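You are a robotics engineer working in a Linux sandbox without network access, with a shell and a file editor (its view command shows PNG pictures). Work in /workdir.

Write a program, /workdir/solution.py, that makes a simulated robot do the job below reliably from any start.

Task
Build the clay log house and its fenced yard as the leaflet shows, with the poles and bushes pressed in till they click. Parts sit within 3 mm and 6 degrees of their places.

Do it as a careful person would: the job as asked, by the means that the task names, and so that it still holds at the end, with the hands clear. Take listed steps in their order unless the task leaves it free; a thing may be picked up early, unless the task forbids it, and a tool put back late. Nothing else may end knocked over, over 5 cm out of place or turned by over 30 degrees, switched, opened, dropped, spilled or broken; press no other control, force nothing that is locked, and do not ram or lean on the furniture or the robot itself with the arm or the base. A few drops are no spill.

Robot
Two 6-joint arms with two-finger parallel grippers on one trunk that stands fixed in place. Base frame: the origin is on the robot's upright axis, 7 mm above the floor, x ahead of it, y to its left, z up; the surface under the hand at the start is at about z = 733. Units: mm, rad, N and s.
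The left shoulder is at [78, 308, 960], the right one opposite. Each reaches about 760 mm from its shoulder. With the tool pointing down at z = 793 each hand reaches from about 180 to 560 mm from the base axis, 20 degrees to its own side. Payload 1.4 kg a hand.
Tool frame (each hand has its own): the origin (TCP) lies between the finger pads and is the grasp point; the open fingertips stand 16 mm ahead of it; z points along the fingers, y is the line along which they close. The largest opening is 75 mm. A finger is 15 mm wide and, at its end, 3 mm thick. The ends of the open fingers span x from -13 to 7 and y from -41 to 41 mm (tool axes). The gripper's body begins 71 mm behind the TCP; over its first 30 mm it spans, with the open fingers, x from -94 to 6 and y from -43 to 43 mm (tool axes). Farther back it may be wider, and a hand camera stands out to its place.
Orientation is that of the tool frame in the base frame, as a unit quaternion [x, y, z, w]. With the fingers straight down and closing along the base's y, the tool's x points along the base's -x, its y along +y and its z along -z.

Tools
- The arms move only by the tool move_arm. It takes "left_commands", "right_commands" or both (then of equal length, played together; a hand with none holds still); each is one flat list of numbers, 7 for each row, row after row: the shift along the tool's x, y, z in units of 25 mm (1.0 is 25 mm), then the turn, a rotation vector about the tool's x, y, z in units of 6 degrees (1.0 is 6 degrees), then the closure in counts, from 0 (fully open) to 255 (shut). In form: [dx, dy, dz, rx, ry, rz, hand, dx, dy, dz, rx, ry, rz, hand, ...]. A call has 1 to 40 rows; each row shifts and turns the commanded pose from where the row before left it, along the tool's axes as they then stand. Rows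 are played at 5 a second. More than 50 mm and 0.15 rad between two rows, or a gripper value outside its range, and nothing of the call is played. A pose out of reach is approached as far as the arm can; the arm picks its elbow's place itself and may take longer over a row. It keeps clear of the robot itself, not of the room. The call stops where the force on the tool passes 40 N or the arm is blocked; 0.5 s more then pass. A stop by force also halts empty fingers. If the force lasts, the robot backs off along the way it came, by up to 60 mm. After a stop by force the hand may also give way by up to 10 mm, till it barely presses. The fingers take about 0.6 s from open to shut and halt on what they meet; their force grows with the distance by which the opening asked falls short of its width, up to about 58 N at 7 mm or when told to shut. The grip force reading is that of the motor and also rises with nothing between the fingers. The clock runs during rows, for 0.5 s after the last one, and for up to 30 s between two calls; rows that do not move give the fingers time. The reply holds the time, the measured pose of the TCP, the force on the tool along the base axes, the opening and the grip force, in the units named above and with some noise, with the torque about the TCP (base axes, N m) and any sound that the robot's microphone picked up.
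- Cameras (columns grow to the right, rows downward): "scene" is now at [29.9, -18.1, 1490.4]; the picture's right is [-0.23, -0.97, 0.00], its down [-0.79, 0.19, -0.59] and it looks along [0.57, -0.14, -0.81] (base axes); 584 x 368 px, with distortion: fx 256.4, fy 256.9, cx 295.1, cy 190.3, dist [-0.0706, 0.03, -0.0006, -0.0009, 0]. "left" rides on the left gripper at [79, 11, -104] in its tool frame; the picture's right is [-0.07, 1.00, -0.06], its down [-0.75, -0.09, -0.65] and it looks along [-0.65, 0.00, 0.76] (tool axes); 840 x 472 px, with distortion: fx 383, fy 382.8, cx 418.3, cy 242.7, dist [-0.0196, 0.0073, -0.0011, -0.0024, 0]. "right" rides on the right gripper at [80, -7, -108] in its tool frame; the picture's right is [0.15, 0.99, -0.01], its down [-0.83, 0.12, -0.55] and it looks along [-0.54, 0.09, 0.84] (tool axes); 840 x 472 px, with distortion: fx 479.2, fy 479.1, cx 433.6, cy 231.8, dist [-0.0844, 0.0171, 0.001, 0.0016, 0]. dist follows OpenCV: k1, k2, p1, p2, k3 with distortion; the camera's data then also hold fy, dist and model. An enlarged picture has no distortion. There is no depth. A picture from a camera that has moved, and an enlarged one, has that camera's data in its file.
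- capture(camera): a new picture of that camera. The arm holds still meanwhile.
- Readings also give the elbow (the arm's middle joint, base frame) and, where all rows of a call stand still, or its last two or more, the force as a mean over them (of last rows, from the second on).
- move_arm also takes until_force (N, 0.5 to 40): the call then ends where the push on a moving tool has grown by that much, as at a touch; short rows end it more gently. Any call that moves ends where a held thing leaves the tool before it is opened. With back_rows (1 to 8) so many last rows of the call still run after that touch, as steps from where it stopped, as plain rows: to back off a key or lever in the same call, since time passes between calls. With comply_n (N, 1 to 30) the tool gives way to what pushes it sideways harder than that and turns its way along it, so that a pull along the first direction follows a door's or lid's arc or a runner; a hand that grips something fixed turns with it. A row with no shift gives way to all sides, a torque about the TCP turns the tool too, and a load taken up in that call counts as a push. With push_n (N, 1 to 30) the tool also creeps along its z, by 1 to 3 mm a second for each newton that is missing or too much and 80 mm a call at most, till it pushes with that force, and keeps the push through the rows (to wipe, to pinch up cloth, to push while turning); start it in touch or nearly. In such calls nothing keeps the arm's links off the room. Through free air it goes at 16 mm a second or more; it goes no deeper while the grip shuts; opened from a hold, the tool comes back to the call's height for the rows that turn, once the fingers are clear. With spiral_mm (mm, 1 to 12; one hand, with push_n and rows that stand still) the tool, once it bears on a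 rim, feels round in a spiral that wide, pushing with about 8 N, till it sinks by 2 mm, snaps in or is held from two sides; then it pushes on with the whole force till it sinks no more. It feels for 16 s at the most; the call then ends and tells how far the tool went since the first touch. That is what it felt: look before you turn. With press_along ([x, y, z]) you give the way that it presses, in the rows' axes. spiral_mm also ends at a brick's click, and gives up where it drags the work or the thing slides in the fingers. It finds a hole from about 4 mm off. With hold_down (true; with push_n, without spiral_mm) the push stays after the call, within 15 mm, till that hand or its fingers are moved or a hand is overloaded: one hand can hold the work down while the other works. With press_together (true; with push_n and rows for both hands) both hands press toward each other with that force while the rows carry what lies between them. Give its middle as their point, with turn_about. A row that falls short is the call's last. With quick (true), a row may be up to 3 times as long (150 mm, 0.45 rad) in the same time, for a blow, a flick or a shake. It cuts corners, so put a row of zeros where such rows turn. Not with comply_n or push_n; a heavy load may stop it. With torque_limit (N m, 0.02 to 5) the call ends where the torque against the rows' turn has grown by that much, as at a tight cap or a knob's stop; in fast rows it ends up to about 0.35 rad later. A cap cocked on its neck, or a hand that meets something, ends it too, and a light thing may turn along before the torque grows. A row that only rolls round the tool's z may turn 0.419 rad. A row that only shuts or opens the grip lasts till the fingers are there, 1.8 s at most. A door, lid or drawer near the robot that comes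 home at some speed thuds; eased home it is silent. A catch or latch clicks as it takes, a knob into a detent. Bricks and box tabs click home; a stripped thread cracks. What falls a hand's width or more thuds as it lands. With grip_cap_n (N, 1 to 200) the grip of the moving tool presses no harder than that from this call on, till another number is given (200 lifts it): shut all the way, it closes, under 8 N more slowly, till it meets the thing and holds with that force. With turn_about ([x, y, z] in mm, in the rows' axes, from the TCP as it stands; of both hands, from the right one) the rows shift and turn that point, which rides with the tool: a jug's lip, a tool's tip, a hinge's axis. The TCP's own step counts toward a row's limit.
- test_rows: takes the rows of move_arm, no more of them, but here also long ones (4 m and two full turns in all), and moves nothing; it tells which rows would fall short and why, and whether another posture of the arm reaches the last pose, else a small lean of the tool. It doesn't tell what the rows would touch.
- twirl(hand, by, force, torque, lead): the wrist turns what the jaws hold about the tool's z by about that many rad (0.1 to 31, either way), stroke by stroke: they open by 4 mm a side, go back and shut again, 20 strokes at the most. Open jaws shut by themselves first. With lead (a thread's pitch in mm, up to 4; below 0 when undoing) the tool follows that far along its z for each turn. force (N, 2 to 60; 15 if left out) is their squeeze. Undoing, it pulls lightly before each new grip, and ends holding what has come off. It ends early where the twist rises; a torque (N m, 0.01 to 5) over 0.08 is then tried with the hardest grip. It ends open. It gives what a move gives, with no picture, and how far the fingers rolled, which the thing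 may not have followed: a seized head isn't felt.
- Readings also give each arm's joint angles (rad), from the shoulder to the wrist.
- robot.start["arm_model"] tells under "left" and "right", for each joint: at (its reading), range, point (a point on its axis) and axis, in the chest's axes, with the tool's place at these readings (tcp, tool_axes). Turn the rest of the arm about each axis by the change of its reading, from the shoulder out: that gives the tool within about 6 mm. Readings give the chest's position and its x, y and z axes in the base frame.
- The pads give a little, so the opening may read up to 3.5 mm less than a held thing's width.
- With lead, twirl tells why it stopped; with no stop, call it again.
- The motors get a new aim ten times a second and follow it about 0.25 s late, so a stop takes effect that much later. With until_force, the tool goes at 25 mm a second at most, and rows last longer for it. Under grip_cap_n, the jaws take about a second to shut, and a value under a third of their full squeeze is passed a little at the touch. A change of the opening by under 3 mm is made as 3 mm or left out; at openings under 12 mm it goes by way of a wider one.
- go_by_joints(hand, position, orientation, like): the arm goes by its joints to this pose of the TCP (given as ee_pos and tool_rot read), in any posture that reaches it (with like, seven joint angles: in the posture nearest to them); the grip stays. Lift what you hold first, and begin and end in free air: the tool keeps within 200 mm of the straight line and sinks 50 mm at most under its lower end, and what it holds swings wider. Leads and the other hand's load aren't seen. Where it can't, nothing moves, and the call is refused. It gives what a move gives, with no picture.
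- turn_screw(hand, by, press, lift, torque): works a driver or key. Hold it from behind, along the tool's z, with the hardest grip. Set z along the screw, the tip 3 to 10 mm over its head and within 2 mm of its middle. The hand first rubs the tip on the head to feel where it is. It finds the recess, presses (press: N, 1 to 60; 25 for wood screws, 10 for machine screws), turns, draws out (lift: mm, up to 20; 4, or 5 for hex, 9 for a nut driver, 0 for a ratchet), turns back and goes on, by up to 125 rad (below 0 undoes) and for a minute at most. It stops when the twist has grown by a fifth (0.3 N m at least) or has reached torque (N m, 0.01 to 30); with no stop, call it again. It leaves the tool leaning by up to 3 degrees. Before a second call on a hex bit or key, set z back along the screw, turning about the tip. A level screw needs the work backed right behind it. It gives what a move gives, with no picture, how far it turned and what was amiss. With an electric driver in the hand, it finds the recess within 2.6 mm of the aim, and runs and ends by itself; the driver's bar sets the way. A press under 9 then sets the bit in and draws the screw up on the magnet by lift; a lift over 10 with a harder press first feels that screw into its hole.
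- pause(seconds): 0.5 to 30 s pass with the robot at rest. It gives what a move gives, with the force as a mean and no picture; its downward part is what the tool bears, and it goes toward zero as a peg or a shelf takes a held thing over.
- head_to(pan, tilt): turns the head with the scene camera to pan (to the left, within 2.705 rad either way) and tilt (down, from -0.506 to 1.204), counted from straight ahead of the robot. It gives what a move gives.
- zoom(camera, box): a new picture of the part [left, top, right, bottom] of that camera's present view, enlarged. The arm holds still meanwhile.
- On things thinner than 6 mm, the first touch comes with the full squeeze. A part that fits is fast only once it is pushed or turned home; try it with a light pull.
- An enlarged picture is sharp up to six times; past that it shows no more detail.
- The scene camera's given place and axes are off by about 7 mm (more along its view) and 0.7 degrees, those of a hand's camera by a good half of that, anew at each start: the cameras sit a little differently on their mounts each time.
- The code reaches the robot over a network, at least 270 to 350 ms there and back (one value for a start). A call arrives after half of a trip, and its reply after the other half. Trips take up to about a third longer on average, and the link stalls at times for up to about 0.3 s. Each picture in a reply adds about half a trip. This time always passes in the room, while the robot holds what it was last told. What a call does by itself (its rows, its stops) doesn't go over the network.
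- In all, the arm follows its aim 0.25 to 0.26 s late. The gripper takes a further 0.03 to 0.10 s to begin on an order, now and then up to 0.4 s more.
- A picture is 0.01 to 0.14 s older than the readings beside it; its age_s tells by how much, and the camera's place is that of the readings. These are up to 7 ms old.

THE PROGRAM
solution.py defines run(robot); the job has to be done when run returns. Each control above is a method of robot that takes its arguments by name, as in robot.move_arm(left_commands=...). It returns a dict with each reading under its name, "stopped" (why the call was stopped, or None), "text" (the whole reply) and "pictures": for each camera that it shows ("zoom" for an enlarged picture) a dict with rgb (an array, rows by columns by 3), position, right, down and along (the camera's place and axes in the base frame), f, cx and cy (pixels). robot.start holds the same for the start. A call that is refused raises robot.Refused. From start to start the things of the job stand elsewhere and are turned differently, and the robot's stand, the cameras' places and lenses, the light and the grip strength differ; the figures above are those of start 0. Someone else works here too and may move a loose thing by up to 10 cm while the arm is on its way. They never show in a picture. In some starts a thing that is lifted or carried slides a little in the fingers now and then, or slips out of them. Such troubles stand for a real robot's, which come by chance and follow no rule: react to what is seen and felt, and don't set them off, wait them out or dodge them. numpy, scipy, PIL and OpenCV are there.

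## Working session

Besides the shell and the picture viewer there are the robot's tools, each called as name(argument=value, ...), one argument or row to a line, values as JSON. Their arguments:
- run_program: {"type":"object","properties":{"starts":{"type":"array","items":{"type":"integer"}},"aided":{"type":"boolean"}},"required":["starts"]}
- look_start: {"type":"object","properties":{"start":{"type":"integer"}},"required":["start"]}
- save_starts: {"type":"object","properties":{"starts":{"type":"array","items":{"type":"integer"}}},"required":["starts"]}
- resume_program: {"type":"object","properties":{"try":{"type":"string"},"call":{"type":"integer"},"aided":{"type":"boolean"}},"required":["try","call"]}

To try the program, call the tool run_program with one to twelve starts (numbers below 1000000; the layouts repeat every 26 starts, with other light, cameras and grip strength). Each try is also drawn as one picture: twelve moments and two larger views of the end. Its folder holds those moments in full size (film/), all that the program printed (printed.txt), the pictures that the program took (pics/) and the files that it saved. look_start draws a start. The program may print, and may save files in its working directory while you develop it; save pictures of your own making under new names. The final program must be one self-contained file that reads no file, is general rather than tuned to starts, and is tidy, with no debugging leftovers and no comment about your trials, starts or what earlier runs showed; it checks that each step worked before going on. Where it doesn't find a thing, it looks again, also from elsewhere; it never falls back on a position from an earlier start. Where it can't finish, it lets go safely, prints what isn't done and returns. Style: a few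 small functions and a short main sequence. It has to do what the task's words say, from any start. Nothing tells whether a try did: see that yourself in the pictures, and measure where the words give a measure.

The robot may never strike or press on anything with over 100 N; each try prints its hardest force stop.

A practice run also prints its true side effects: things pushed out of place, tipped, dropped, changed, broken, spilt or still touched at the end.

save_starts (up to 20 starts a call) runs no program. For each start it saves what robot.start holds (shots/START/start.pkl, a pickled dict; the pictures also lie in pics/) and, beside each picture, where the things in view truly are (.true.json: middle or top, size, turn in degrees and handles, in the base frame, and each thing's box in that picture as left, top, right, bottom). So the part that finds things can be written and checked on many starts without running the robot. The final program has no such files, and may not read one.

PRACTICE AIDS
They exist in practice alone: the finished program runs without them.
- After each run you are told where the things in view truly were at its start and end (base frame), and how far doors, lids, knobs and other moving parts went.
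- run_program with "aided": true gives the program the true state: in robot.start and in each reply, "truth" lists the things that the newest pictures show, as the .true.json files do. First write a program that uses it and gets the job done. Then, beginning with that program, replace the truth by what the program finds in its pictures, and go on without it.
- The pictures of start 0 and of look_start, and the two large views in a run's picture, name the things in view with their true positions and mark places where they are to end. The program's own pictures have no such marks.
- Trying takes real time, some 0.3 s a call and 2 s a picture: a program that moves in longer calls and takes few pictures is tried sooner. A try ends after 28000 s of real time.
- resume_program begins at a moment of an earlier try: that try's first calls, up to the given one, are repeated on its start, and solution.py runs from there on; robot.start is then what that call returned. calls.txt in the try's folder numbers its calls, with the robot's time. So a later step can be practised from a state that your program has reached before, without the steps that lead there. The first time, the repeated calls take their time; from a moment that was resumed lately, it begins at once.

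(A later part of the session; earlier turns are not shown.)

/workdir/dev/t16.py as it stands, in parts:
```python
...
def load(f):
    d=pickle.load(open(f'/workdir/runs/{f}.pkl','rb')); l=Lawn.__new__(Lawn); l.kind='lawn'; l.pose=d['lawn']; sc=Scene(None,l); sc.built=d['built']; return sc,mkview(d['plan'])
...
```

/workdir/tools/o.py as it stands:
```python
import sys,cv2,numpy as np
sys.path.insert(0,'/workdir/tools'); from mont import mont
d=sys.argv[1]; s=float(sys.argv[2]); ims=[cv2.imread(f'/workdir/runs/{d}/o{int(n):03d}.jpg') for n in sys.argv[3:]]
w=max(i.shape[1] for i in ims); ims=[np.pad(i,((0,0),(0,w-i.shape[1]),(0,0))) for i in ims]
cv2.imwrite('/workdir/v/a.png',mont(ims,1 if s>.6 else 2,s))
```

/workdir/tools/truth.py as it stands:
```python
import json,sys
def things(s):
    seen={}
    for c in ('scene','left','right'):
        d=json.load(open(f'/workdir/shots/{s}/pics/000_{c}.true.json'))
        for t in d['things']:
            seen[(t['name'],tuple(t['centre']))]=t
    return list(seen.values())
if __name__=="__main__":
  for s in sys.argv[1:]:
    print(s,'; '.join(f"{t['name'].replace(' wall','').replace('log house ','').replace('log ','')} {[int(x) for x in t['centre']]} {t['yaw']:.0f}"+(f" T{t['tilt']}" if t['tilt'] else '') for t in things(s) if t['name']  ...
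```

```bash
cd /workdir && cat src/j_*.py src/k_*.py dev/dbg.py; cat tools/ed.py; ls dev tools
```

```text
# ---------------------------------------------------------------- bringing things within reach

HANDLES = {  # what a board may be dragged by, and by how many mm off its middle the grip keeps it from turning
    'dowel': 12, 'pole': 12, 'short fence': 25, 'long fence': 25, **dict.fromkeys(('door', *WALLS), 70)}


def fetch(choose):
    """Takes a part by the hold that is chosen, and chosen again after a close look at it."""
    examined = []
    while True:
        hold = choose()
        if (hold.arm, hold.part) in examined:
            hold.arm.take(hold.part, hold.grip)
            return hold
        hold.arm.examine(hold.part, hold.grip)
        examined.append((hold.arm, hold.part))


def way_aside(scene, hands, part, lanes, ghosts=()):
    """The easiest way to lay a part down outside these lanes, and clear of things that are yet to come, or None."""
    holds = takings(hands, scene.things, part)
    return holds and way_to_rest(holds, resting_places(scene, part, lanes), Obstacles([*scene.things, *ghosts], part))


def on_table(scene, part):
    """Whether a part rests on the table, if only with one end."""
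    feet = part.points[marks(part.kind)[:, 2] < 5]
    borne = feet[scene.support(feet) > scene.height, :2].astype(np.float32)
    return len(borne) == 0 or cv2.pointPolygonTest(cv2.convexHull(borne), part.middle[:2], True) < -2 - 6 * (part.kind == 'bush')


def clear_lanes(scene, hands, shifts):
    """Takes away what lies in the way of the boards, or only half on one."""
    def choose():
        hold = way_aside(scene, hands, part, lanes, ghosts)
        if not hold:
            raise Stuck(f'the {part.kind} cannot be laid aside')
        return hold

    lanes = [footprint([board], [10 * unit(way), way], 25 if board is scene.lawn else 12) for board, way in shifts]
    ghosts = [Thing(thing.kind, shift(*way) @ thing.pose) for board, way in shifts for thing in scene.riders(board)]
    for part in list(scene.parts):
        if on_table(scene, part) and overlap(lanes[0], footprint([part])):
            DBG('===== aside', part.kind)
            try:
                hold = fetch(choose)
                hold.arm.lay_down(hold.pose)
            except Stuck as stuck:
                print(stuck)


def best_pull(scene, hands, board, way):
    """The hold by which a board is dragged farthest on its way without turning much, and that stretch of the way."""
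    things, options, radius = scene.things, [], norm(HALVES[board.kind]) / 1.8
    askew = (difference(scene.homes[board.kind], board.pose)[5] + 90) % 180 - 90
    for handle in things:
        inside = (abs(apply(inv(board.pose), handle.pose[:3, 3])) < (*HALVES[board.kind], RACK_TOP + 3)).all()
        if inside and handle.kind in HANDLES and handle.pose[2, 2] > 0.98:
            lever = np.cross(handle.pose[:3, 3] - board.pose[:3, 3], (*unit(way), 0))[2]
            rate = np.degrees(np.copysign(max(abs(lever) - HANDLES[handle.kind], 1), lever) / (radius ** 2 + lever ** 2))
            stretch = unit(way) * np.clip((askew + 13 * np.sign(rate)) / rate, 0, norm(way))
            holds = carried(all_holds(hands, handle), [handle.pose], Obstacles(things, handle))
            holds = carried(holds, [shift(*stretch) @ handle.pose], Obstacles(scene.fixtures)) * int(norm(stretch) > 12)
            options += [(norm(stretch) - 2 * hold.cost - abs(askew - rate * norm(stretch)), hold, stretch) for hold in holds]
    if not options:
        raise Stuck(f'the {board.kind} cannot be dragged')
    return best_first(options)[0][1:]


def shove(hand, board, way):
    """Moves a board with the fingers that are on it, then looks where it has got to."""
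    start = hand.pose
    hand.haul(way, 11 if board.kind == 'lawn' else 4)
    DBG('hauled', way, difference(hand.pose, start), hand.reply[hand.name + '_wrist_force'])
    hand.scene.move(board, shift(*(hand.pose - start)[:2, 3]) @ board.pose)
    hand.let_go()
    hand.park()
    hand.scene.track(board)


def drag(scene, hands, board, way):
    (_, hand, grip, handle, _), stretch = best_pull(scene, hands, board, way)
    DBG('===== drag', board.kind, way, hand.name, handle.kind, stretch)
    if board is not scene.lawn:
        hand.examine(handle, grip)
    hand.grasp(handle, grip)
    shove(hand, board, stretch)


def bring_near(scene, hands):
    """Drags the lawn and the racks till the arms reach all that they have to."""
    for count in range(12):
        shifts = arrangement(scene, hands)
        DBG('arrangement', [(board.kind, way.round()) for board, way in shifts])
        if not shifts:
            break
        clear_lanes(scene, hands, shifts)
        drag(scene, hands, *shifts[0])
    if count:
        scene.survey()


def pushes_home(scene, hands, rack):
    """Ways in which shut fingers may push a rack by an edge toward where it lay: cost, hand, its pose, and way."""
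    miss, boards = untwist(inv(rack.pose) @ scene.homes[rack.kind]), [scene.lawn, *scene.racks]
    for (axis, half), share in product(zip(np.eye(3), HALVES[rack.kind]), (1, 0.7, 0.4)):
        way, inward = share * rack.pose[:2, :3] @ (axis * miss[:3]), axis * np.sign(miss[:3])
        lane = footprint([rack], [way / 2, way + 12 * unit(way)])
        if norm(way) > 14 and not any(overlap(lane, footprint([board])) for board in boards if board is not rack):
            aside = np.clip(((miss[5] + 90) % 180 - 90) * 100 / (norm(way) + 30), -40, 40)
            spot = shift(*-inward * (half + 16)) @ turn('z', heading(inward)) @ shift(0, -aside, 4)
            holds = [Hold(-norm(way), hand, Grip(spot, yaw, pitch, -16, 0), rack, None)
                     for hand, yaw, pitch in product(hands, (-135, -90, 90, 135, 180), PITCHES)]
            holds = carried(holds, [rack.pose], Obstacles(scene.things))
            for hold in carried(holds, [shift(*way) @ rack.pose], Obstacles(scene.things, rack)):
                yield hold.cost, hold.arm, rack.pose @ hold.grip.pose, rack, way + 10 * unit(way)


def put_racks_back(scene, hands):
    """Pushes the racks to where they lay; the lawn is moved back only as far as it is in their way."""
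    for _ in range(12):
        astray = [rack for rack in scene.racks if norm((scene.homes[rack.kind] - rack.pose)[:2, 3]) > 32]
        DBG('===== back', [(rack.kind, difference(scene.homes[rack.kind], rack.pose).round()) for rack in astray])
        if not astray:
            return
        pushes = cheapest_first(chain(*(pushes_home(scene, hands, rack) for rack in astray)))
        if pushes:
            _, hand, tool, rack, way = pushes[0]
            hand.lower(tool, 0)
            shove(hand, rack, way)
        else:
            drag(scene, hands, scene.lawn, 50 * unit((scene.homes['lawn'] - scene.lawn.pose)[:2, 3]))
    raise Stuck('the racks are not back in their places')


# ---------------------------------------------------------------- the job

def next_move(scene, hands, kind, seats):
    """A way to bring a part to its seat; failing that, to lay it down more handily, or to take away what hinders."""
    parts = [part for part in scene.parts if part.kind == kind]
    for hold in moves(hands, scene.things, parts, seats):
        return hold
    for part in parts:
        obstacles, holds = Obstacles(scene.things, part), takings(hands, scene.things, part)
        onward = carried(all_holds(hands, part), seats, obstacles)
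        hold = kind in RESTS and holds and onward and way_to_rest(holds, resting_places(scene, part, []), obstacles, onward)
        if hold:
            return hold
    for part, other in product(parts, scene.parts):
        if other is not part and other.kind in RESTS and norm(other.middle - part.middle) < 130:
            freed = moves(hands, [thing for thing in scene.things if thing is not other], [part], seats)
            hold = freed and way_aside(scene, hands, other, [footprint([part], margin=60)])
            if hold:
                return hold
    raise Stuck(f'no {kind} can be brought to its place')


def place_part(scene, hands, kind, place):
    for _ in range(5):
        seats = turns_of(kind, scene.lawn.pose @ place)
        hold = fetch(lambda: next_move(scene, hands, kind, seats))
        DBG('fetched', hold.part.kind, hold.arm.name, hold.cost)
        if any(hold.pose is seat for seat in seats):
            fitting = Fitting(hold.arm, hold.pose)
            fitting.insert()
            fitting.release()
            scene.built.append((kind, place))
            return
        hold.arm.lay_down(hold.pose)
    raise Stuck(f'the {kind} does not come to lie handily')


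def free_hands(scene, hands):
    """Lays down what the hands hold, and takes them out of the way."""
    for hand in sorted(hands, key=lambda hand: hand.opening < 75):
        if hand.load and hand.width > 2:
            hand.slide(shift(z=60) @ hand.pose, 10)
            grip = Grip(np.eye(4), 0, 0, hand.width, 0)
            grip.pose = inv(hand.load.pose)
            hold = way_to_rest([Hold(0, hand, grip, None, None)], resting_places(scene, hand.held, []), Obstacles(scene.things))
            hand.lay_down(hold.pose)
        if hand.opening < 75:
            hand.let_go()
        hand.park()


def persist(scene, hands, action, *details):
    """Tries a step several times; after a trouble it frees the hands and looks at the table anew."""
    for attempt in range(3):
        try:
            if attempt:
                free_hands(scene, hands)
                scene.survey()
                if action is place_part:
                    bring_near(scene, hands)
            return action(scene, hands, *details)
        except Trouble as trouble:
            print(f'{trouble}; looking again')
            TROUBLE(trouble)
            CKPT(scene, hands)
            scene.margin = 15 + 10 * (attempt + 1) * isinstance(trouble, Stuck)
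    raise Trouble('giving up')


def set_up(robot):
    hands = [Hand(robot, 'left'), Hand(robot, 'right')]
    for hand in hands:
        hand.rise()
    head = Head(robot)
    lawn = Lawn(head)
    calibrate(hands, head, lawn)
    scene = Scene(head, lawn)
    for hand, other in zip(hands, hands[::-1]):
        hand.scene, hand.other = scene, other
    scene.survey()
    scene.homes = {board.kind: board.pose for board in (lawn, *scene.racks)}
    return scene, hands


def run(robot):
    scene, hands = RESTORE(robot) if RESUME else set_up(robot)
    STATE['scene'] = scene
    CKPT(scene, hands)
    if not scene.built:
        persist(scene, hands, bring_near)
    for kind, place in list(chain(*STEPS))[len(scene.built):]:
        CKPT(scene, hands)
        DBG('=====', kind)
        persist(scene, hands, place_part, kind, place)
    CKPT(scene, hands)
    persist(scene, hands, put_racks_back)

# ---- development hooks
import pickle, time, traceback
np.set_printoptions(precision=2, suppress=True, linewidth=200)
LOG=[]; REPLIES=[]
def P(*a):
    print(*a,file=open('dbg.txt','a'))
class Spy:
    def __init__(s,robot): s.r=robot; s.start=robot.start; s.Refused=robot.Refused; s.n=0; s.t=0
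    def __getattr__(s,name):
        def call(**kw):
            r=getattr(s.r,name)(**kw); s.n+=1; s.t=r.get('time_s',s.t)
            REPLIES.append((name,kw,{k:({c:{a:b for a,b in p.items() if a!='rgb'} for c,p in v.items()} if k=='pictures' else v) for k,v in r.items()}))
            return r
        return call
_ls=least_squares
def least_squares(f,x,**kw):
    r=_ls(f,x,**kw)
    if len(x)==34 and kw['loss']=='cauchy': P('cal',r.x,'res',np.sort(abs(f(r.x)))[-4:])
    return r
_run=run
def run(robot):
    global SPY
    SPY=Spy(robot); t0=time.time()
    try: _run(SPY)
    finally:
        pickle.dump(dict(start=dict(SPY.start),replies=REPLIES,log=LOG),open('log.pkl','wb')); print('real s',round(time.time()-t0),'cpu',round(time.process_time()))
import os
NPIC=[0]
def SOUND(r): return [l for l in r['text'].split('\n') if 'heard' in l]
def DBG(tag,*a):
    if a and isinstance(a[0],list) and a[0] and isinstance(a[0][0],View):
        views,thing=a[:2]; a=(thing.kind,)+a[2:]; NPIC[0]+=1; ims=[]
        for v in views:
            im=np.ascontiguousarray(v.rgb[...,::-1]); im[cv2.morphologyEx(v.cover,cv2.MORPH_GRADIENT,np.ones((2,2)))>0]=(255,0,255)
            for p in v.project(outline(v,thing.kind,thing.pose,3/v.scale(thing.pose[:3,3]))[0]).round().astype(int):
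                if 0<=p[1]<im.shape[0] and 0<=p[0]<im.shape[1]: im[p[1],p[0]]=(255,255,0)
            ims.append(im)
        cv2.imwrite(f'o{NPIC[0]:03d}.jpg',np.hstack(ims),[cv2.IMWRITE_JPEG_QUALITY,93])
        pickle.dump(([dict(rgb=v.rgb,lens=v.lens,pose=v.pose,cover=v.cover) for v in views],thing.__dict__),open(f'o{NPIC[0]:03d}.pkl','wb')); tag+=f' #{NPIC[0]}'
    P(f'[{SPY.n} {SPY.t:.0f}s]',tag,*[np.round(x,1) if isinstance(x,np.ndarray) else round(x,2) if isinstance(x,float) else x for x in a])
class _Pk(pickle.Pickler):
    def persistent_id(s,o):
        if isinstance(o,Spy): return 'robot'
        if isinstance(o,type) and globals().get(o.__name__) is o and o.__module__==Spy.__module__: return o.__name__
class _Un(pickle.Unpickler):
    def persistent_load(s,k): return SPY if k=='robot' else globals()[k]
def CKPT(*state):
    state[0].plan.__dict__.pop('colours',0)
    _Pk(open(f'ck{SPY.n}.pkl','wb')).dump(state); P('ckpt',SPY.n)
def RESTORE(robot):
    SPY.n=RESUME[1]; SPY.start=pickle.load(open(f'/workdir/runs/{RESUME[0]}/log.pkl','rb'))['start']; return _Un(open(f'/workdir/runs/{RESUME[0]}/ck{RESUME[1]}.pkl','rb')).load()
KINDS={'log gable':'gable','plank door':'door','ridge beam':'beam','corner pole':'pole','rose bush':'bush'}
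STATE={}
def TRUE(thing):
    """truth minus estimate, in the part's axes"""
    sc=STATE.get('scene'); lawn=part=None
    pts=np.vstack(pieces_of(thing.kind,np.eye(4))); c=apply(thing.pose,(pts.max(0)+pts.min(0))/2)
    for n,kw,r in REPLIES[::-1]:
        lawn=next((t for t in r.get('truth') or [] if 'lawn' in t['name']),None)
        if lawn: break
    if not lawn or not sc: return ''
    W=sc.lawn.pose@inv(shift(*np.array(lawn['centre'])-[0,0,21])@turn('z',lawn['yaw']))
    o=[(apply(W,t['centre'])-c,t) for t in REPLIES[-1][2].get('truth') or [] if KINDS.get(t['name'],t['name'])==thing.kind]
    if not o: return ''
    d,t=min(o,key=lambda e:norm(e[0])); yaw=(t['yaw']+heading(W[:,0])-heading(thing.pose[:,0])+45)%90-45
    return f"true{np.round(d@thing.pose[:3,:3],1)} yaw {yaw:.0f} tilt {t['tilt']}/{np.degrees(np.arccos(min(1,thing.pose[2,2]))):.0f}"
def LOCATED(views,part,spread,floor,found,score,options):
    DBG('located',views,found,score,untwist(inv(part.pose)@found.pose),' '.join(f'{s:.2f}' for s,_ in options),TRUE(found))
    pickle.dump((part.pose,spread,floor),open(f'g{NPIC[0]:03d}.pkl','wb'))
def TROUBLE(t):
    DBG('TROUBLE',repr(t),' < '.join(f.name for f in traceback.extract_tb(t.__traceback__)[:0:-1]),'|',REPLIES[-1][2]['text'][:300].replace('\n',' / ') if REPLIES[-1][2].get('stopped') else '')
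def SURVEYED(sc):
    STATE['scene']=sc; v=sc.plan; im=np.ascontiguousarray(v.rgb[...,::-1])
    for t in sc.parts+sc.racks:
        for p in v.project(outline(v,t.kind,t.pose,2.5)[0]).round().astype(int):
            if 0<=p[1]<im.shape[0] and 0<=p[0]<im.shape[1]: im[p[1],p[0]]=(255,255,0)
    cv2.imwrite(f's{SPY.n}.jpg',im); DBG('surveyed; missing',sc.missing,'wall',untwist(sc.fixtures[2].pose)[[1,5]])
    pickle.dump(dict(plan=dict(rgb=v.rgb,lens=v.lens,pose=v.pose),lawn=sc.lawn.pose,built=sc.built),open(f's{SPY.n}.pkl','wb'))
def sub(f,a,b):
    f='/workdir/'+f; s=open(f).read(); assert s.count(a)>=1,(f,a); open(f,'w').write(s.replace(a,b))
def cut(f,a,b,new):
    f='/workdir/'+f; s=open(f).read(); i=s.index(a); j=s.index(b,i+1) if b else len(s); open(f,'w').write(s[:i]+new+s[j:])
dev:
an5.py
an6.py
an7.py
base.py
cal.pkl
cal0.py
dbg.py
e1.py
e10.py
e2.py
e3.py
e4.py
e5.py
e6.py
e7.py
e8.py
e9.py
env.py
kin.py
m1.py
m2.py
m3.py
mock.py
reg0.py
roses.npy
sc0.pkl
sc1.pkl
sc10.pkl
sc11.pkl
sc12.pkl
sc13.pkl
sc14.pkl
sc15.pkl
sc16.pkl
sc17.pkl
sc18.pkl
sc19.pkl
sc2.pkl
sc3.pkl
sc4.pkl
sc5.pkl
sc6.pkl
sc7.pkl
sc8.pkl
sc9.pkl
sight.pkl
surv.pkl
t1.py
t10.py
t11.py
t12.py
t13.py
t14.py
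t15.py
t16.py
t2.py
t3.py
t4.py
t5.py
t6.py
t7.py
t8.py
t9.py
v0.py
v1.py
v2.py

tools:
all.sh
ed.py
geo.py
mont.py
o.py
oc.py
truth.py
```

```bash
cd /workdir && grep -v "  lawn " runs/030_start1/dbg.txt | cut -c1-220 | tail -60; cat runs/030_start1/printed.txt | tail -20
```

```text
[342 486s] located #23 short fence 0.61 [ 2.4 -3.3 -1.6 -0.2 -0.2  0.2] 0.36 0.62 0.62 0.62 true[-78.8   3.8   1.2] yaw -0 tilt 0/1
[348 492s] located #24 short fence 0.56 [ 0.5 -2.6 -3.3 -0.8 -0.3  0.1] 0.48 0.58 0.54 0.58 true[0.  2.8 2.9] yaw -0 tilt 0/1
[354 502s] gripped [-1.3  1.1 -0.4  0.2  0.1  0.2] 5.7
[355 504s] fetched short fence right 0.12
[362 512s] located #25 short fence 0.7 [-0.   0.1 -1.4 -0.3 -0.1 -0.4] 0.70 0.69 0.68 0.69 true[-186.6  -49.5  -49.6] yaw -7 tilt 0/1
[364 516s]  trim [-2.8 -0.6 -6.9 -0.1  0.7  0.4]
[366 520s]  landed [ 1.4  1.1 -0.6  0.1 -0.1  0. ] [0.4, 1.4, 5.8]
[367 521s]  probed [2.1 2.5 6.7 0.1 0.  0.3] [-2.0, -2.0, 8.5]
[370 526s]  landed [ 1.3  1.  -0.7  0.3 -0.1  0.2] [-0.8, -0.4, 6.0]
[371 527s]  probed [ 2.1  2.3  6.5  0.3 -0.   0.3] [-1.5, -1.0, 9.8]
[377 534s] located #26 short fence 0.63 [ 0.2  0.   0.  -0.1 -0.4  0.5] 0.62 0.63 0.62 0.62 true[-189.8  -52.6  -18.7] yaw -9 tilt 0/1
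[379 539s]  landed [ 0.3 -1.  -1.9  0.2 -0.   0. ] [-0.2, 0.4, 5.4]
[380 540s]  probed [1.1 0.2 5.4 0.3 0.1 0.1] [-1.8, -1.0, 9.2]
[383 545s]  landed [-0.9 -0.2 -5.6 -0.  -0.  -0.2] [-1.2, 0.3, 1.8]
[384 546s]  pushed 5 [-0.6  1.3 -1.4  0.2  0.2  0.1] [-0.2, -0.6, 5.1] []
[390 552s] located #27 short fence 0.65 [-0.1  0.1  0.6 -0.8  0.4  0.3] 0.64 0.64 0.64 0.65 true[-190.   -49.5   -7. ] yaw -8 tilt 0/1
ckpt 390
[390 552s] ===== short fence
[398 562s] located #28 short fence 0.61 [-0.2 -1.4  2.4  0.7  0.3  0.5] 0.62 0.62 0.62 0.62 true[0.1 2.3 0.4] yaw -1 tilt 0/1
[401 568s] gripped [-0.1 -0.7 -0.3 -0.2  0.2 -0.2] 5.7
[402 570s] fetched short fence right 0.13
[406 574s] located #29 short fence 0.69 [-0.9 -0.1 -1.8 -0.   0.  -0.1] 0.69 0.67 0.69 0.69 true[ 0.1 -0.5  0.2] yaw 0 tilt 1/1
[408 578s]  trim [-1.4 -0.9 -5.2  0.   0.7  0.2]
[410 581s]  landed [ 0.1 -0.5 -7.9 -0.4 -0.2  0.1] [0.2, 0.1, 2.4]
[411 583s]  pushed 5 [-0.2 -0.9 -0.2 -0.3 -0.1  0.2] [0.3, 1.6, 5.2] []
[416 587s] located #30 short fence 0.64 [ 0.2  0.   0.9 -0.3  0.   0.2] 0.64 0.65 0.64 0.63 true[-0.8  0.2 -0.4] yaw -0 tilt 0/0
ckpt 416
[416 587s] ===== long fence
[423 597s] located #31 long fence 0.61 [ 3.2 -4.7 -1.4  0.8 -0.6  0.3] 0.32 0.62 0.63 0.62 true[-2.7  4.2  0.8] yaw -0 tilt 0/1
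[429 607s] gripped [ 0.2 -0.3  0.5 -0.2 -0.  -0.1] 5.7
[430 609s] fetched long fence right 0.03
[436 616s] located #32 long fence 0.64 [-2.  -0.3 -1.4 -0.1  0.2  0.8] 0.65 0.65 0.65 0.65 true[ 0.  -0.   0.3] yaw -0 tilt 0/0
[438 620s]  trim [-1.4 -2.6 -9.6 -0.3  0.6  0.2]
[440 624s]  landed [ 0.4 -0.5 -7.  -0.1  0.1 -0.1] [-0.1, 0.7, 1.3]
[441 625s]  pushed 5 [ 1.4 -0.1 -0.3  0.1 -0.   0. ] [-5.8, -4.5, 4.4] []
[447 631s] located #33 long fence 0.65 [ 0.2 -0.1  0.7  0.  -0.3 -0.2] 0.65 0.65 0.64 0.64 true[ 0.5  0.2 -0.2] yaw 0 tilt 0/0
ckpt 447
[447 631s] ===== long fence
[455 642s] located #34 long fence 0.58 [ 2.6 -3.3 -1.8  1.4  0.1  0.5] 0.38 0.59 0.58 0.59 true[-2.7  2.5  1.3] yaw -0 tilt 0/0
[461 650s] gripped [-0.3 -0.3  0.4 -0.   0.1  0. ] 6.5
[462 652s] fetched long fence right 2.68
[466 656s] located #35 long fence 0.63 [-1.1 -0.3 -0.4  0.1 -0.4  0.8] 0.63 0.63 0.63 0.63 true[ 0.2 -1.2  0.5] yaw -0 tilt 1/1
[468 661s]  trim [-2.2 -0.6 -7.8  0.1  0.8  0.3]
[470 664s]  landed [-1.  -0.9 -1.3 -0.1 -0.2 -0. ] [0.1, 0.2, 5.4]
[471 665s]  probed [-0.7 -1.2  6.1  0.1 -0.1  0.1] [0.2, -0.6, 7.8]
[474 670s]  landed [-0.4  0.1 -2.3  0.1 -0.1  0.1] [0.4, 0.1, 2.6]
[475 671s]  probed [-0.7  0.9 -1.   0.5  0.1  0.2] [0.6, 0.6, 7.2]
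[476 673s]  pushed 5 [-1.   1.1 -0.3  0.3  0.2  0.1] [4.3, 1.5, 6.5] []
[481 677s] located #36 long fence 0.63 [ 0.1  0.3  0.7  1.5 -0.4 -0.4] 0.64 0.63 0.63 0.63 true[-0.3 -0.7 -0.1] yaw 0 tilt 0/2
ckpt 481
[481 677s] ===== bush
[489 688s] located #37 ball 0.59 [-3.1 -0.  -7.8  0.1  0.   0. ] 0.18 0.60 0.61 0.62 0.61 0.61 
[489 688s] located #38 bush 0.59 [-3.3 -0.2 -7.8 -0.6  1.2  0.5]  
[495 698s] gripped [-0.3  0.5 -0.6  0.2  0.3 -0. ] 21.9
[496 700s] fetched bush right 5.03
[504 711s] located #39 ball 0.04 [ -9.5  13.8 -12.1  -0.2   0.   -0. ] 0.01 0.01 0.08 0.05 0.05 
[508 716s] located #40 ball 0.26 [-7.4 -2.2 -6.6  0.1 -0.   0. ] 0.01 0.01 0.15 0.05 0.31 0.25 
[508 716s] located #41 bush 0.26 [-15.6   4.4   2.   51.8  58.6   4.3]  
[509 722s] TROUBLE Trouble('the right arm falls short') heed < play < jump < stroke < insert < place_part | 
ckpt 509
the right arm falls short; looking again
real s 876 cpu 94
Traceback (most recent call last):
  File "solution.py", line 1946, in run
    try: _run(SPY)
         ~~~~^^^^^
  File "solution.py", line 1919, in run
    persist(scene, hands, place_part, kind, place)
    ~~~~~~~^^^^^^^^^^^^^^^^^^^^^^^^^^^^^^^^^^^^^^^
  File "solution.py", line 1882, in persist
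    free_hands(scene, hands)
    ~~~~~~~~~~^^^^^^^^^^^^^^
  File "solution.py", line 1871, in free_hands
    hand.lay_down(hold.pose)
                  ^^^^^^^^^
AttributeError: 'NoneType' object has no attribute 'pose'
```

```bash
cd /workdir && grep -v "  lawn " runs/030_start3/dbg.txt | cut -c1-220 | tail -30; echo; grep -v "  lawn " runs/030_start5/dbg.txt | cut -c1-220 | tail -40
```

```text
cal [-0.16  0.04  0.46  1.85 -0.43  2.29 -1.46  2.65 -4.29  0.31  0.1   0.09  2.2   2.95 -0.25 -0.84  0.57  0.07  3.08 -1.22  1.68 -0.81 -0.02 -1.05 -0.3  -0.1  -0.05  3.08 -2.77 -0.04 -0.11 -8.85 17.29
 -0.11] res [2.2  2.25 2.29 2.65]
[63 75s] surveyed; missing [] wall [676.    5.9]
ckpt 63
[63 75s] arrangement [('yard rack', array([-120, -100])), ('lawn', array([-182., -139.]))]
[63 75s] ===== aside roof half
[64 102s] TROUBLE Trouble('the right arm finds no clear way') travel < examine < fetch < clear_lanes < bring_near | 
ckpt 64
[78 102s] surveyed; missing [] wall [676.    5.9]
[78 102s] arrangement [('yard rack', array([-120, -100])), ('lawn', array([-182., -139.]))]
[78 102s] ===== aside roof half
[78 102s] TROUBLE Trouble('the right arm finds no clear way') travel < examine < fetch < clear_lanes < bring_near | 
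ckpt 78
[92 102s] surveyed; missing [] wall [676.    5.9]
[92 102s] arrangement [('yard rack', array([-120, -100])), ('lawn', array([-182., -139.]))]
[92 102s] ===== aside roof half
[92 102s] TROUBLE Trouble('the right arm finds no clear way') travel < examine < fetch < clear_lanes < bring_near | 
ckpt 92

ckpt 344
[344 518s] ===== short fence
[351 528s] located #24 short fence 0.56 [0.3 0.5 0.  0.9 0.1 0.4] 0.55 0.55 0.55 0.56 true[-0.9  1.5  0.4] yaw 1 tilt 0/0
[354 533s] gripped [-0.1  1.5 -0.7  0.2  0.3  0.1] 5.5
[355 535s] fetched short fence right 0.01
[361 542s] located #25 short fence 0.66 [ 2.   0.4 -2.3 -0.1 -0.6  0.1] 0.66 0.66 0.66 0.66 true[-0.6 -0.7  1. ] yaw 0 tilt 1/1
[363 546s]  trim [-2.1 -2.1 -8.1 -0.4  0.6  0.4]
[365 550s]  landed [-0.5 -0.2 -8.  -0.1 -0.1  0. ] [-1.8, -2.2, 1.4]
[366 551s]  pushed 5 [-1.1  0.1 -0.2 -0.2 -0.2  0.3] [-0.4, -2.5, 7.2] []
[371 556s] located #26 short fence 0.61 [-0.5  0.4  1.   0.2  0.2  0.3] 0.62 0.61 0.61 0.62 true[-0.6 -1.2  0.5] yaw 1 tilt 0/0
ckpt 371
[371 556s] ===== long fence
[378 567s] located #27 long fence 0.58 [-0.3  0.4  0.   0.9 -0.   0.5] 0.58 0.58 0.58 0.58 true[-0.2  1.9  0.4] yaw 1 tilt 0/0
[387 580s] gripped [ 1.2 -0.2  0.3 -0.  -0.3 -0.1] 5.5
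[388 583s] fetched long fence right 0.05
[392 587s] located #28 long fence 0.6 [ 2.3 -0.3 -0.6  0.2  0.1 -0.2] 0.60 0.24 0.60 0.45 true[ 0.1 -0.1  0.8] yaw 0 tilt 1/1
[394 591s]  trim [-2.3 -2.2 -9.3 -0.1  0.7  0.2]
[396 595s]  landed [ 0.6 -1.  -8.9 -0.3 -0.1  0. ] [-0.9, 0.8, 1.5]
[397 596s]  pushed 5 [ 0.2 -1.6 -1.2 -0.3 -0.2  0.1] [0.6, 0.0, 3.5] []
[402 601s] located #29 long fence 0.59 [ 0.1 -0.3  0.7  0.8 -0.1 -0.1] 0.59 0.59 0.57 0.57 true[ 0.2 -0.2  0.8] yaw 0 tilt 0/1
ckpt 402
[402 601s] ===== long fence
[407 609s] located #30 long fence 0.62 [ 0.7  0.   0.8  0.9 -0.3  0.4] 0.62 0.62 0.62 0.62 true[-1.2  4.  -0.4] yaw -0 tilt 0/0
[414 619s] gripped [ 0.7  0.   0.  -0.  -0.3 -0.1] 5.5
[415 622s] fetched long fence right 0.05
[421 632s] TROUBLE Trouble('the left arm falls short') heed < play < jump < travel < views < sight < measure < insert < place_part | 
ckpt 421
[446 651s] surveyed; missing ['long fence'] wall [516.    0.5]
[446 651s] arrangement []
[446 651s] TROUBLE Stuck('no long fence can be brought to its place') next_move < <lambda> < fetch < place_part | 
ckpt 446
[460 651s] surveyed; missing ['long fence'] wall [516.    0.5]
[460 651s] arrangement [('lawn', array([ 6., 35.]))]
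[460 651s] ===== drag lawn [ 6.3 34.6] left short fence [ 6.3 34.6]
[467 712s] gripped [ 0.8  0.6 -0.9 -0.1 -0.   0.2] 6.8
[470 718s] hauled [ 6.3 34.6] [ 6.8 33.7 -0.5 -0.6  0.3  1.3] [1.1, -11.4, 0.9]
[476 726s] arrangement []
[490 726s] surveyed; missing ['long fence'] wall [516.    0.5]
[490 726s] TROUBLE Stuck('no long fence can be brought to its place') next_move < <lambda> < fetch < place_part | 
ckpt 490
```

```bash
cd /workdir && python3 - <<'E'
import pickle,numpy as np
np.set_printoptions(precision=3,suppress=True,linewidth=200)
L=pickle.load(open('runs/030_start5/log.pkl','rb'))['replies']
for i in range(416,423):
    n,kw,r=L[i]
    print(i,n,{k:(np.round(v,3) if len(str(v))<400 else f'{len(v)//7} rows') if not isinstance(v,str) else v for k,v in kw.items()})
    if n!='zoom': print('   ',r['left_joint angles'],r['right_joint angles'],r['left_ee_pos'],r['right_ee_pos'], r['stopped'], [l for l in r['text'].split('\n') if 'reach' in l or 'short' in l])
E
sed -n 415,428p runs/030_start5/calls.txt | cut -c1-400; python3 tools/o.py 030_start1 0.55 38 41
```

```text
416 go_by_joints {'hand': 'right', 'position': array([275.08 , -25.934, 915.534]), 'orientation': array([-0.65 ,  0.754,  0.07 ,  0.059]), 'like': array([ 0.912,  0.326,  0.   ,  1.684,  0.987,  1.457, -0.503])}
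    [0.009, -0.311, 0.0, 1.377, 1.258, 1.574, 0.068] [0.909, 0.342, 0.0, 1.679, 0.988, 1.443, -0.508] [329.6, 295.1, 1185.6] [274.4, -24.2, 911.9] None []
417 go_by_joints {'hand': 'right', 'position': array([274.97 , -26.076, 824.534]), 'orientation': array([-0.65 ,  0.754,  0.07 ,  0.059]), 'like': array([ 0.912,  0.449,  0.   ,  1.897,  0.651,  1.457, -0.503])}
    [0.009, -0.311, 0.0, 1.377, 1.258, 1.574, 0.068] [0.911, 0.44, 0.0, 1.89, 0.66, 1.445, -0.506] [329.7, 295.1, 1185.6] [274.8, -23.7, 829.1] None []
418 zoom {'camera': 'right', 'box': array([  0.  ,   2.17, 682.99, 385.95])}
419 go_by_joints {'hand': 'left', 'position': array([ 329.351,  294.806, 1187.273]), 'orientation': array([-0.023,  0.917, -0.017,  0.397]), 'like': array([ 0.003, -0.309,  0.   ,  1.369,  1.263,  1.56 ,  0.058])}
    [0.009, -0.311, 0.0, 1.377, 1.258, 1.574, 0.068] [0.913, 0.44, 0.0, 1.892, 0.66, 1.447, -0.506] [329.7, 295.1, 1185.6] [274.3, -23.8, 829.0] None []
420 move_arm {'left_commands': '10 rows'}
    [1.463, -0.042, 0.0, 1.236, 1.456, 1.991, 1.344] [0.913, 0.44, 0.0, 1.892, 0.66, 1.447, -0.506] [123.6, -16.0, 1151.0] [274.3, -23.9, 829.0] None ["left hand out of reach, approached as far as the arm can: row 10 (row 10: the arm would meet the robot's body; short by 48.0 mm and 0.035 rad)"]
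421 go_by_joints {'hand': 'left', 'position': array([ 329.351,  294.806, 1187.273]), 'orientation': array([-0.023,  0.917, -0.017,  0.397]), 'like': array([ 0.003, -0.309,  0.   ,  1.369,  1.263,  1.56 ,  0.058])}
    [0.003, -0.297, 0.0, 1.356, 1.276, 1.566, 0.063] [0.913, 0.44, 0.0, 1.892, 0.66, 1.447, -0.506] [330.2, 295.5, 1186.6] [274.4, -23.8, 829.0] None []
422 move_arm {'right_commands': '7 rows'}
    [0.005, -0.297, 0.0, 1.356, 1.276, 1.566, 0.065] [0.913, 0.354, 0.0, 1.768, 0.873, 1.443, -0.508] [330.0, 295.2, 1186.7] [273.4, -24.1, 885.6] None []
415 621.6 s move_arm
416 622.9 s go_by_joints
417 624.7 s go_by_joints
418 626.0 s go_by_joints
419 626.5 s zoom
420 628.4 s go_by_joints
421 631.8 s move_arm
422 634.0 s go_by_joints
423 636.3 s move_arm
424 638.3 s go_by_joints
425 640.2 s move_arm
426 641.4 s move_arm
427 642.9 s move_arm
428 644.0 s move_arm
```

View /workdir/v/a.png

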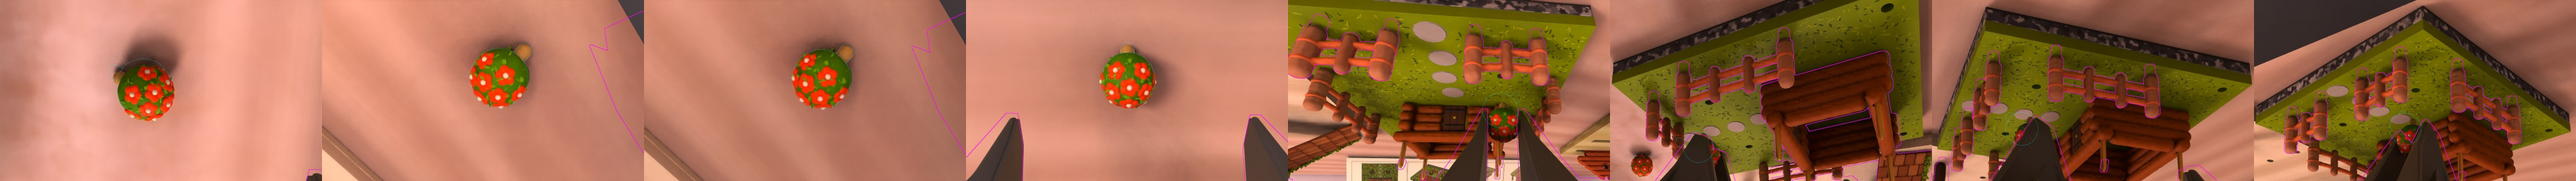

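```bash
cd /workdir && cat tools/o.py tools/oc.py; python3 - <<'E'
import cv2,numpy as np
im=cv2.imread('runs/030_start1/o041.jpg'); w=im.shape[1]//4
cv2.imwrite('v/a.png',np.vstack([im[:,:2*w],im[:,2*w:]]))
E
```

```text
import sys,cv2,numpy as np
sys.path.insert(0,'/workdir/tools'); from mont import mont
d=sys.argv[1]; s=float(sys.argv[2]); ims=[cv2.imread(f'/workdir/runs/{d}/o{int(n):03d}.jpg') for n in sys.argv[3:]]
w=max(i.shape[1] for i in ims); ims=[np.pad(i,((0,0),(0,w-i.shape[1]),(0,0))) for i in ims]
cv2.imwrite('/workdir/v/a.png',mont(ims,1 if s>.6 else 2,s))
# crops round the fitted thing: oc.py run half n n n
exec(open('/workdir/dev/env.py').read())
d=sys.argv[1]; h=float(sys.argv[2]); ims=[]
for n in sys.argv[3:]:
    V,t=pickle.load(open(f'/workdir/runs/{d}/o{int(n):03d}.pkl','rb'))
    for x in V:
        v=mkview(x); c=apply(t['pose'],marks(t['kind']).mean(0)); p=v.project(c); k=200/(h*v.scale(c)); M=np.array([[k,0,200-k*p[0]],[0,k,200-k*p[1]],[0,0,1]])
        im=bgr(cv2.warpAffine(v.rgb,M[:2],(400,400),flags=cv2.INTER_CUBIC)); im=(255*(im/255)**.7).astype(np.uint8); w=View(im,M@v.lens,v.pose)
        for q in w.project(outline(w,t['kind'],t['pose'],h/30)[0]).round().astype(int): cv2.circle(im,q.tolist(),0,(255,255,0))
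        im=np.ascontiguousarray(im[::-1,::-1]); cv2.putText(im,n,(5,20),0,.6,(255,255,255),2); ims.append(im)
cv2.imwrite('/workdir/v/a.png',mont(ims,4,1))
```

View /workdir/v/a.png

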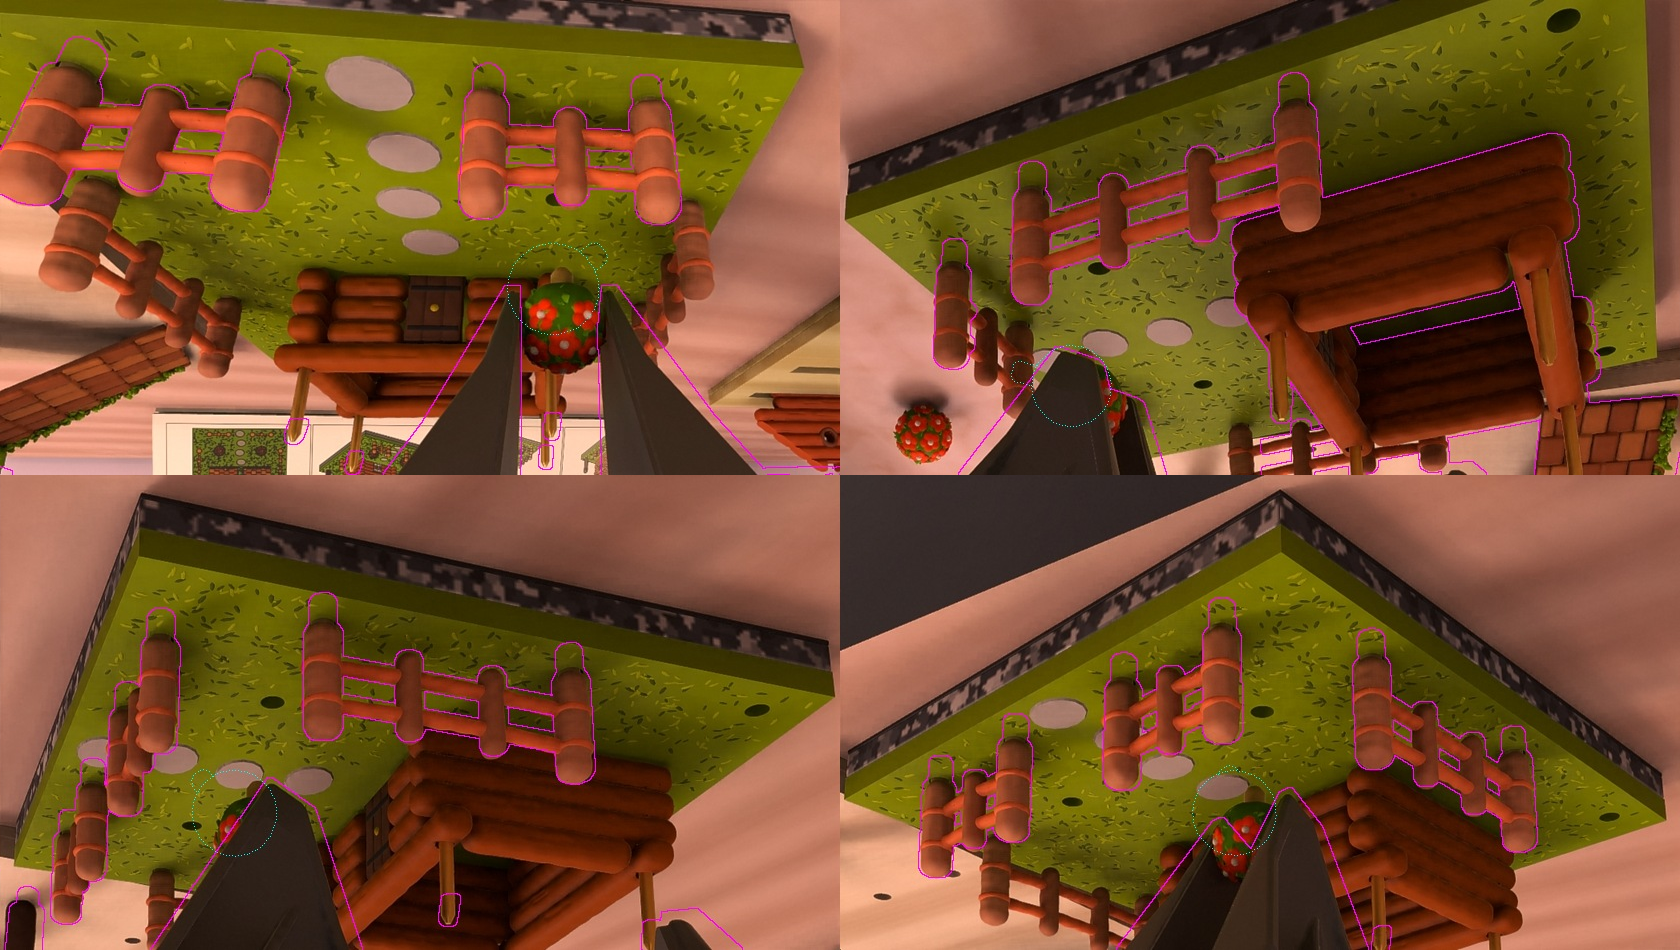

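```bash
cd /workdir && cat dev/env.py dev/t15.py; grep -h "bush" runs/02[6-9]*/dbg.txt runs/030*/dbg.txt | cut -c1-160; grep -l "located.* bush" runs/*/dbg.txt; python3 tools/oc.py 030_start1 20 38 41
```

```text
import glob,pickle,time,sys,os
for f in sorted(glob.glob('/workdir/src/*.py')): exec(compile(open(f).read(),f,'exec'))
sys.path.insert(0,'/workdir/tools'); from geo import loadpics,bgr,mont
np.set_printoptions(precision=2, suppress=True, linewidth=200)
class RB:
    def __init__(s,start): s.start=start
def mkarms(s=0):
    rb=RB(pickle.load(open(f'/workdir/shots/{s}/start.pkl','rb'))); return [Hand(rb,n) for n in ('left','right')]
class Replay:
    class Refused(Exception): pass
    def __init__(s,d):
        s.D=pickle.load(open(d+'/log.pkl','rb')); s.start=s.D['start']; s.n=0
        s.files=[f for f in sorted(glob.glob(d+'/pics/*.png'),key=lambda f:int(os.path.basename(f).split('_')[0])) if not os.path.basename(f).startswith('000_')]; s.k=0
    def __getattr__(s,name):
        def call(**kw):
            n,k,r=s.D['replies'][s.n]
            if name=='go_by_joints' and n!=name: raise s.Refused()
            assert n==name,(s.n,n,name); s.n+=1
            for p in r.get('pictures',{}).values(): p['rgb']=bgr(cv2.imread(s.files[s.k])); s.k+=1
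            return r
        return call
from truth import things
KIND={'log gable':'gable','plank door':'door','ridge beam':'beam','corner pole':'pole','rose bush':'bush'}
def truthparts(s,lawn):
    th=things(s); t=[t for t in th if 'lawn' in t['name']][0]; W=lawn@inv(shift(*np.array(t['centre'])-[0,0,21])@turn('z',t['yaw'])); out=[]
    for t in th:
        k=KIND.get(t['name'],t['name'])
        if k not in SHAPES: continue
        P=np.vstack([p for v in SHAPES[k].values() for p in v]); c=(P.max(0)+P.min(0))/2
        out.append((k,W@shift(*t['centre'])@turn('z',t['yaw']-(90 if k=='roof half' else 0))@shift(*-c),t['tilt']))
    return out
def mkview(d): return View(d['rgb'],d['lens'],d['pose'])
def draw(im,view,kind,pose,col=(255,255,0),s=1):
    pts=view.project(outline(view,kind,pose,1.5/view.scale(pose[:3,3])/s*2)[0])
    for p in ((pts+.5)*s-.5).round().astype(int):
        if 0<=p[1]<im.shape[0] and 0<=p[0]<im.shape[1]: im[p[1],p[0]]=col
class O: pass
def mkscene(s):
    d=pickle.load(open(f'/workdir/dev/sc{s}.pkl','rb')); l=Lawn.__new__(Lawn); l.kind='lawn'; l.pose=d['lawn']; sc=Scene(None,l)
    sc.parts=[Thing(p['kind'],p['pose']) for p in d['parts']]; sc.racks=[Thing(p['kind'],p['pose']) for p in d['racks']]
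    W={0:shift(500,468,sc.height)@turn('z',-10),10:shift(500,522,sc.height),2:shift(500,570,sc.height)@turn('z',-7),8:shift(500,530,sc.height)@turn('z',-12),13:shift(500,450,sc.height)@turn('z',-13)}.get(s,d['wall'])
    sc.fixtures.append(Thing('room wall',W)); sc.paper=d['paper']; sc.plan=mkview(d['plan'])
    sc.plan.hide(all_pieces(sc.house+sc.racks)); sc.table=table_top(sc.plan); rs=np.random.RandomState(s)
    for p in sc.parts:
        if p.kind=='bush': c=(p.pose@BALL_MIDDLE)[:3,3]; p.pose=shift(*c[:2],sc.support(c))@turn('z',rs.uniform(0,360))@BALL_LYING
    return sc
exec(open('/workdir/dev/env.py').read())
from scipy.spatial import cKDTree
N=directions(900); G=directions(3000); tree=cKDTree(G)
def obs(views,pose):
    num=0;den=1e-9
    for v in views:
        p=search(v,'ball',[pose],7,0.7)[0][1]; c=(p@BALL_MIDDLE)[:3,3]; w=(N@unit(v.pose[:3,3]-c)-.3).clip(0)
        r=sample(blur(v.colours[...,0]+.6*v.colours[...,1].clip(np.median(sample(v.colours,v.project(c+11*N))[:,1])),.6*v.scale(c)),v.project(c+11.5*N)); r=(r-r[w>0].mean())/r[w>0].std(); num=num+w*r; den=den+w
    ok=den>.01; return N[ok],(num/den)[ok],den[ok].clip(0,.3)
views=[]
for n in (1,2):
    V,t=pickle.load(open(f'runs/028_start1/o{n:03d}.pkl','rb'))
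    for x in V: v=mkview(x); v.cover=x['cover']; views.append(v)
O=[obs(views,upright(t['pose']))]; names=['h']
for s in range(20):
    sc=mkscene(s); sc.plan.hide([])
    for p in sc.parts:
        if p.kind=='bush': O.append(obs([sc.plan],upright(p.pose))); names.append(s)
E=np.array(list(product(range(-180,180,5),[51],range(0,360,5)))); R=Rotation.from_euler('ZYZ',E,degrees=True).as_matrix()
IDX=tree.query(np.einsum('ni,rij->rnj',N,R))[1].astype(np.int16); ids=[cKDTree(N).query(o[0])[1] for o in O]
K=np.exp((G@G.T-1)/.003).astype(np.float32)
def build(assign):
    num=np.zeros(len(G));den=np.zeros(len(G))
    for k,r in assign.items(): np.add.at(num,IDX[r,ids[k]],O[k][1]*O[k][2]); np.add.at(den,IDX[r,ids[k]],O[k][2])
    return K@num/(K@den+.03)
def match(M,k):
    m=M[IDX[:,ids[k]]]; _,o,w=O[k]; w=w/w.sum(); m=m-(m@w)[:,None]; return (m*o)@w/np.sqrt((m*m)@w+.1)/np.sqrt(o*o@w)
assign={0:np.argmin(norm(E-(-90,51,0),axis=1))}; ims=[]
for it in range(9):
    S=[match(build({j:r for j,r in assign.items() if j!=k or len(assign)==1}),k) for k in range(len(O))]; order=np.argsort([-s.max() for s in S])
    assign={k:S[k].argmax() for k in order[:4+it*4]}
    u,w_=np.meshgrid(np.linspace(-150,150,301),np.linspace(150,-150,301)); th=np.radians(np.hypot(u,w_)); ph=np.arctan2(w_,u)
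    M=build(assign); ims.append(np.dstack([(128+70*M[tree.query(np.dstack([np.sin(th)*np.cos(ph),np.sin(th)*np.sin(ph),np.cos(th)]))[1]]).clip(0,255).astype(np.uint8)]*3))
print(' | '.join(f'{n} {s.max():.2f}/{s[abs((E[:,0]-E[s.argmax(),0]+180)%360-180)>25].max():.2f} {E[s.argmax()][::2]}' for n,s in zip(names,S)))
cv2.imwrite('v/a.png',mont(ims,5,.9)); np.save('dev/rosemap.npy',M)
[112 158s] bush #1 bush
[112 158s] head #2 bush
[{'name': 'rose bush', 'centre': [241.0, -333.0, 755.0], 'size': [23.0, 23.0, 29.0], 'yaw': 179.0, 'tilt': 51, 'foot_top_z': [737.0, 774.0]}, {'name': 'rose bus
[103 152s] ===== aside bush
[115 166s] located #4 bush 0.55 [  5.3   9.6   6.3  46.  -66.   22.4]  
[102 150s] ===== aside bush
[110 159s] located #3 bush 0.47 [  2.7   9.8   3.8  70.7   1.3 -55.6]  
[481 677s] ===== bush
[489 688s] located #38 bush 0.59 [-3.3 -0.2 -7.8 -0.6  1.2  0.5]  
[496 700s] fetched bush right 5.03
[508 716s] located #41 bush 0.26 [-15.6   4.4   2.   51.8  58.6   4.3]  
runs/029_start2/dbg.txt
runs/030_start1/dbg.txt
```

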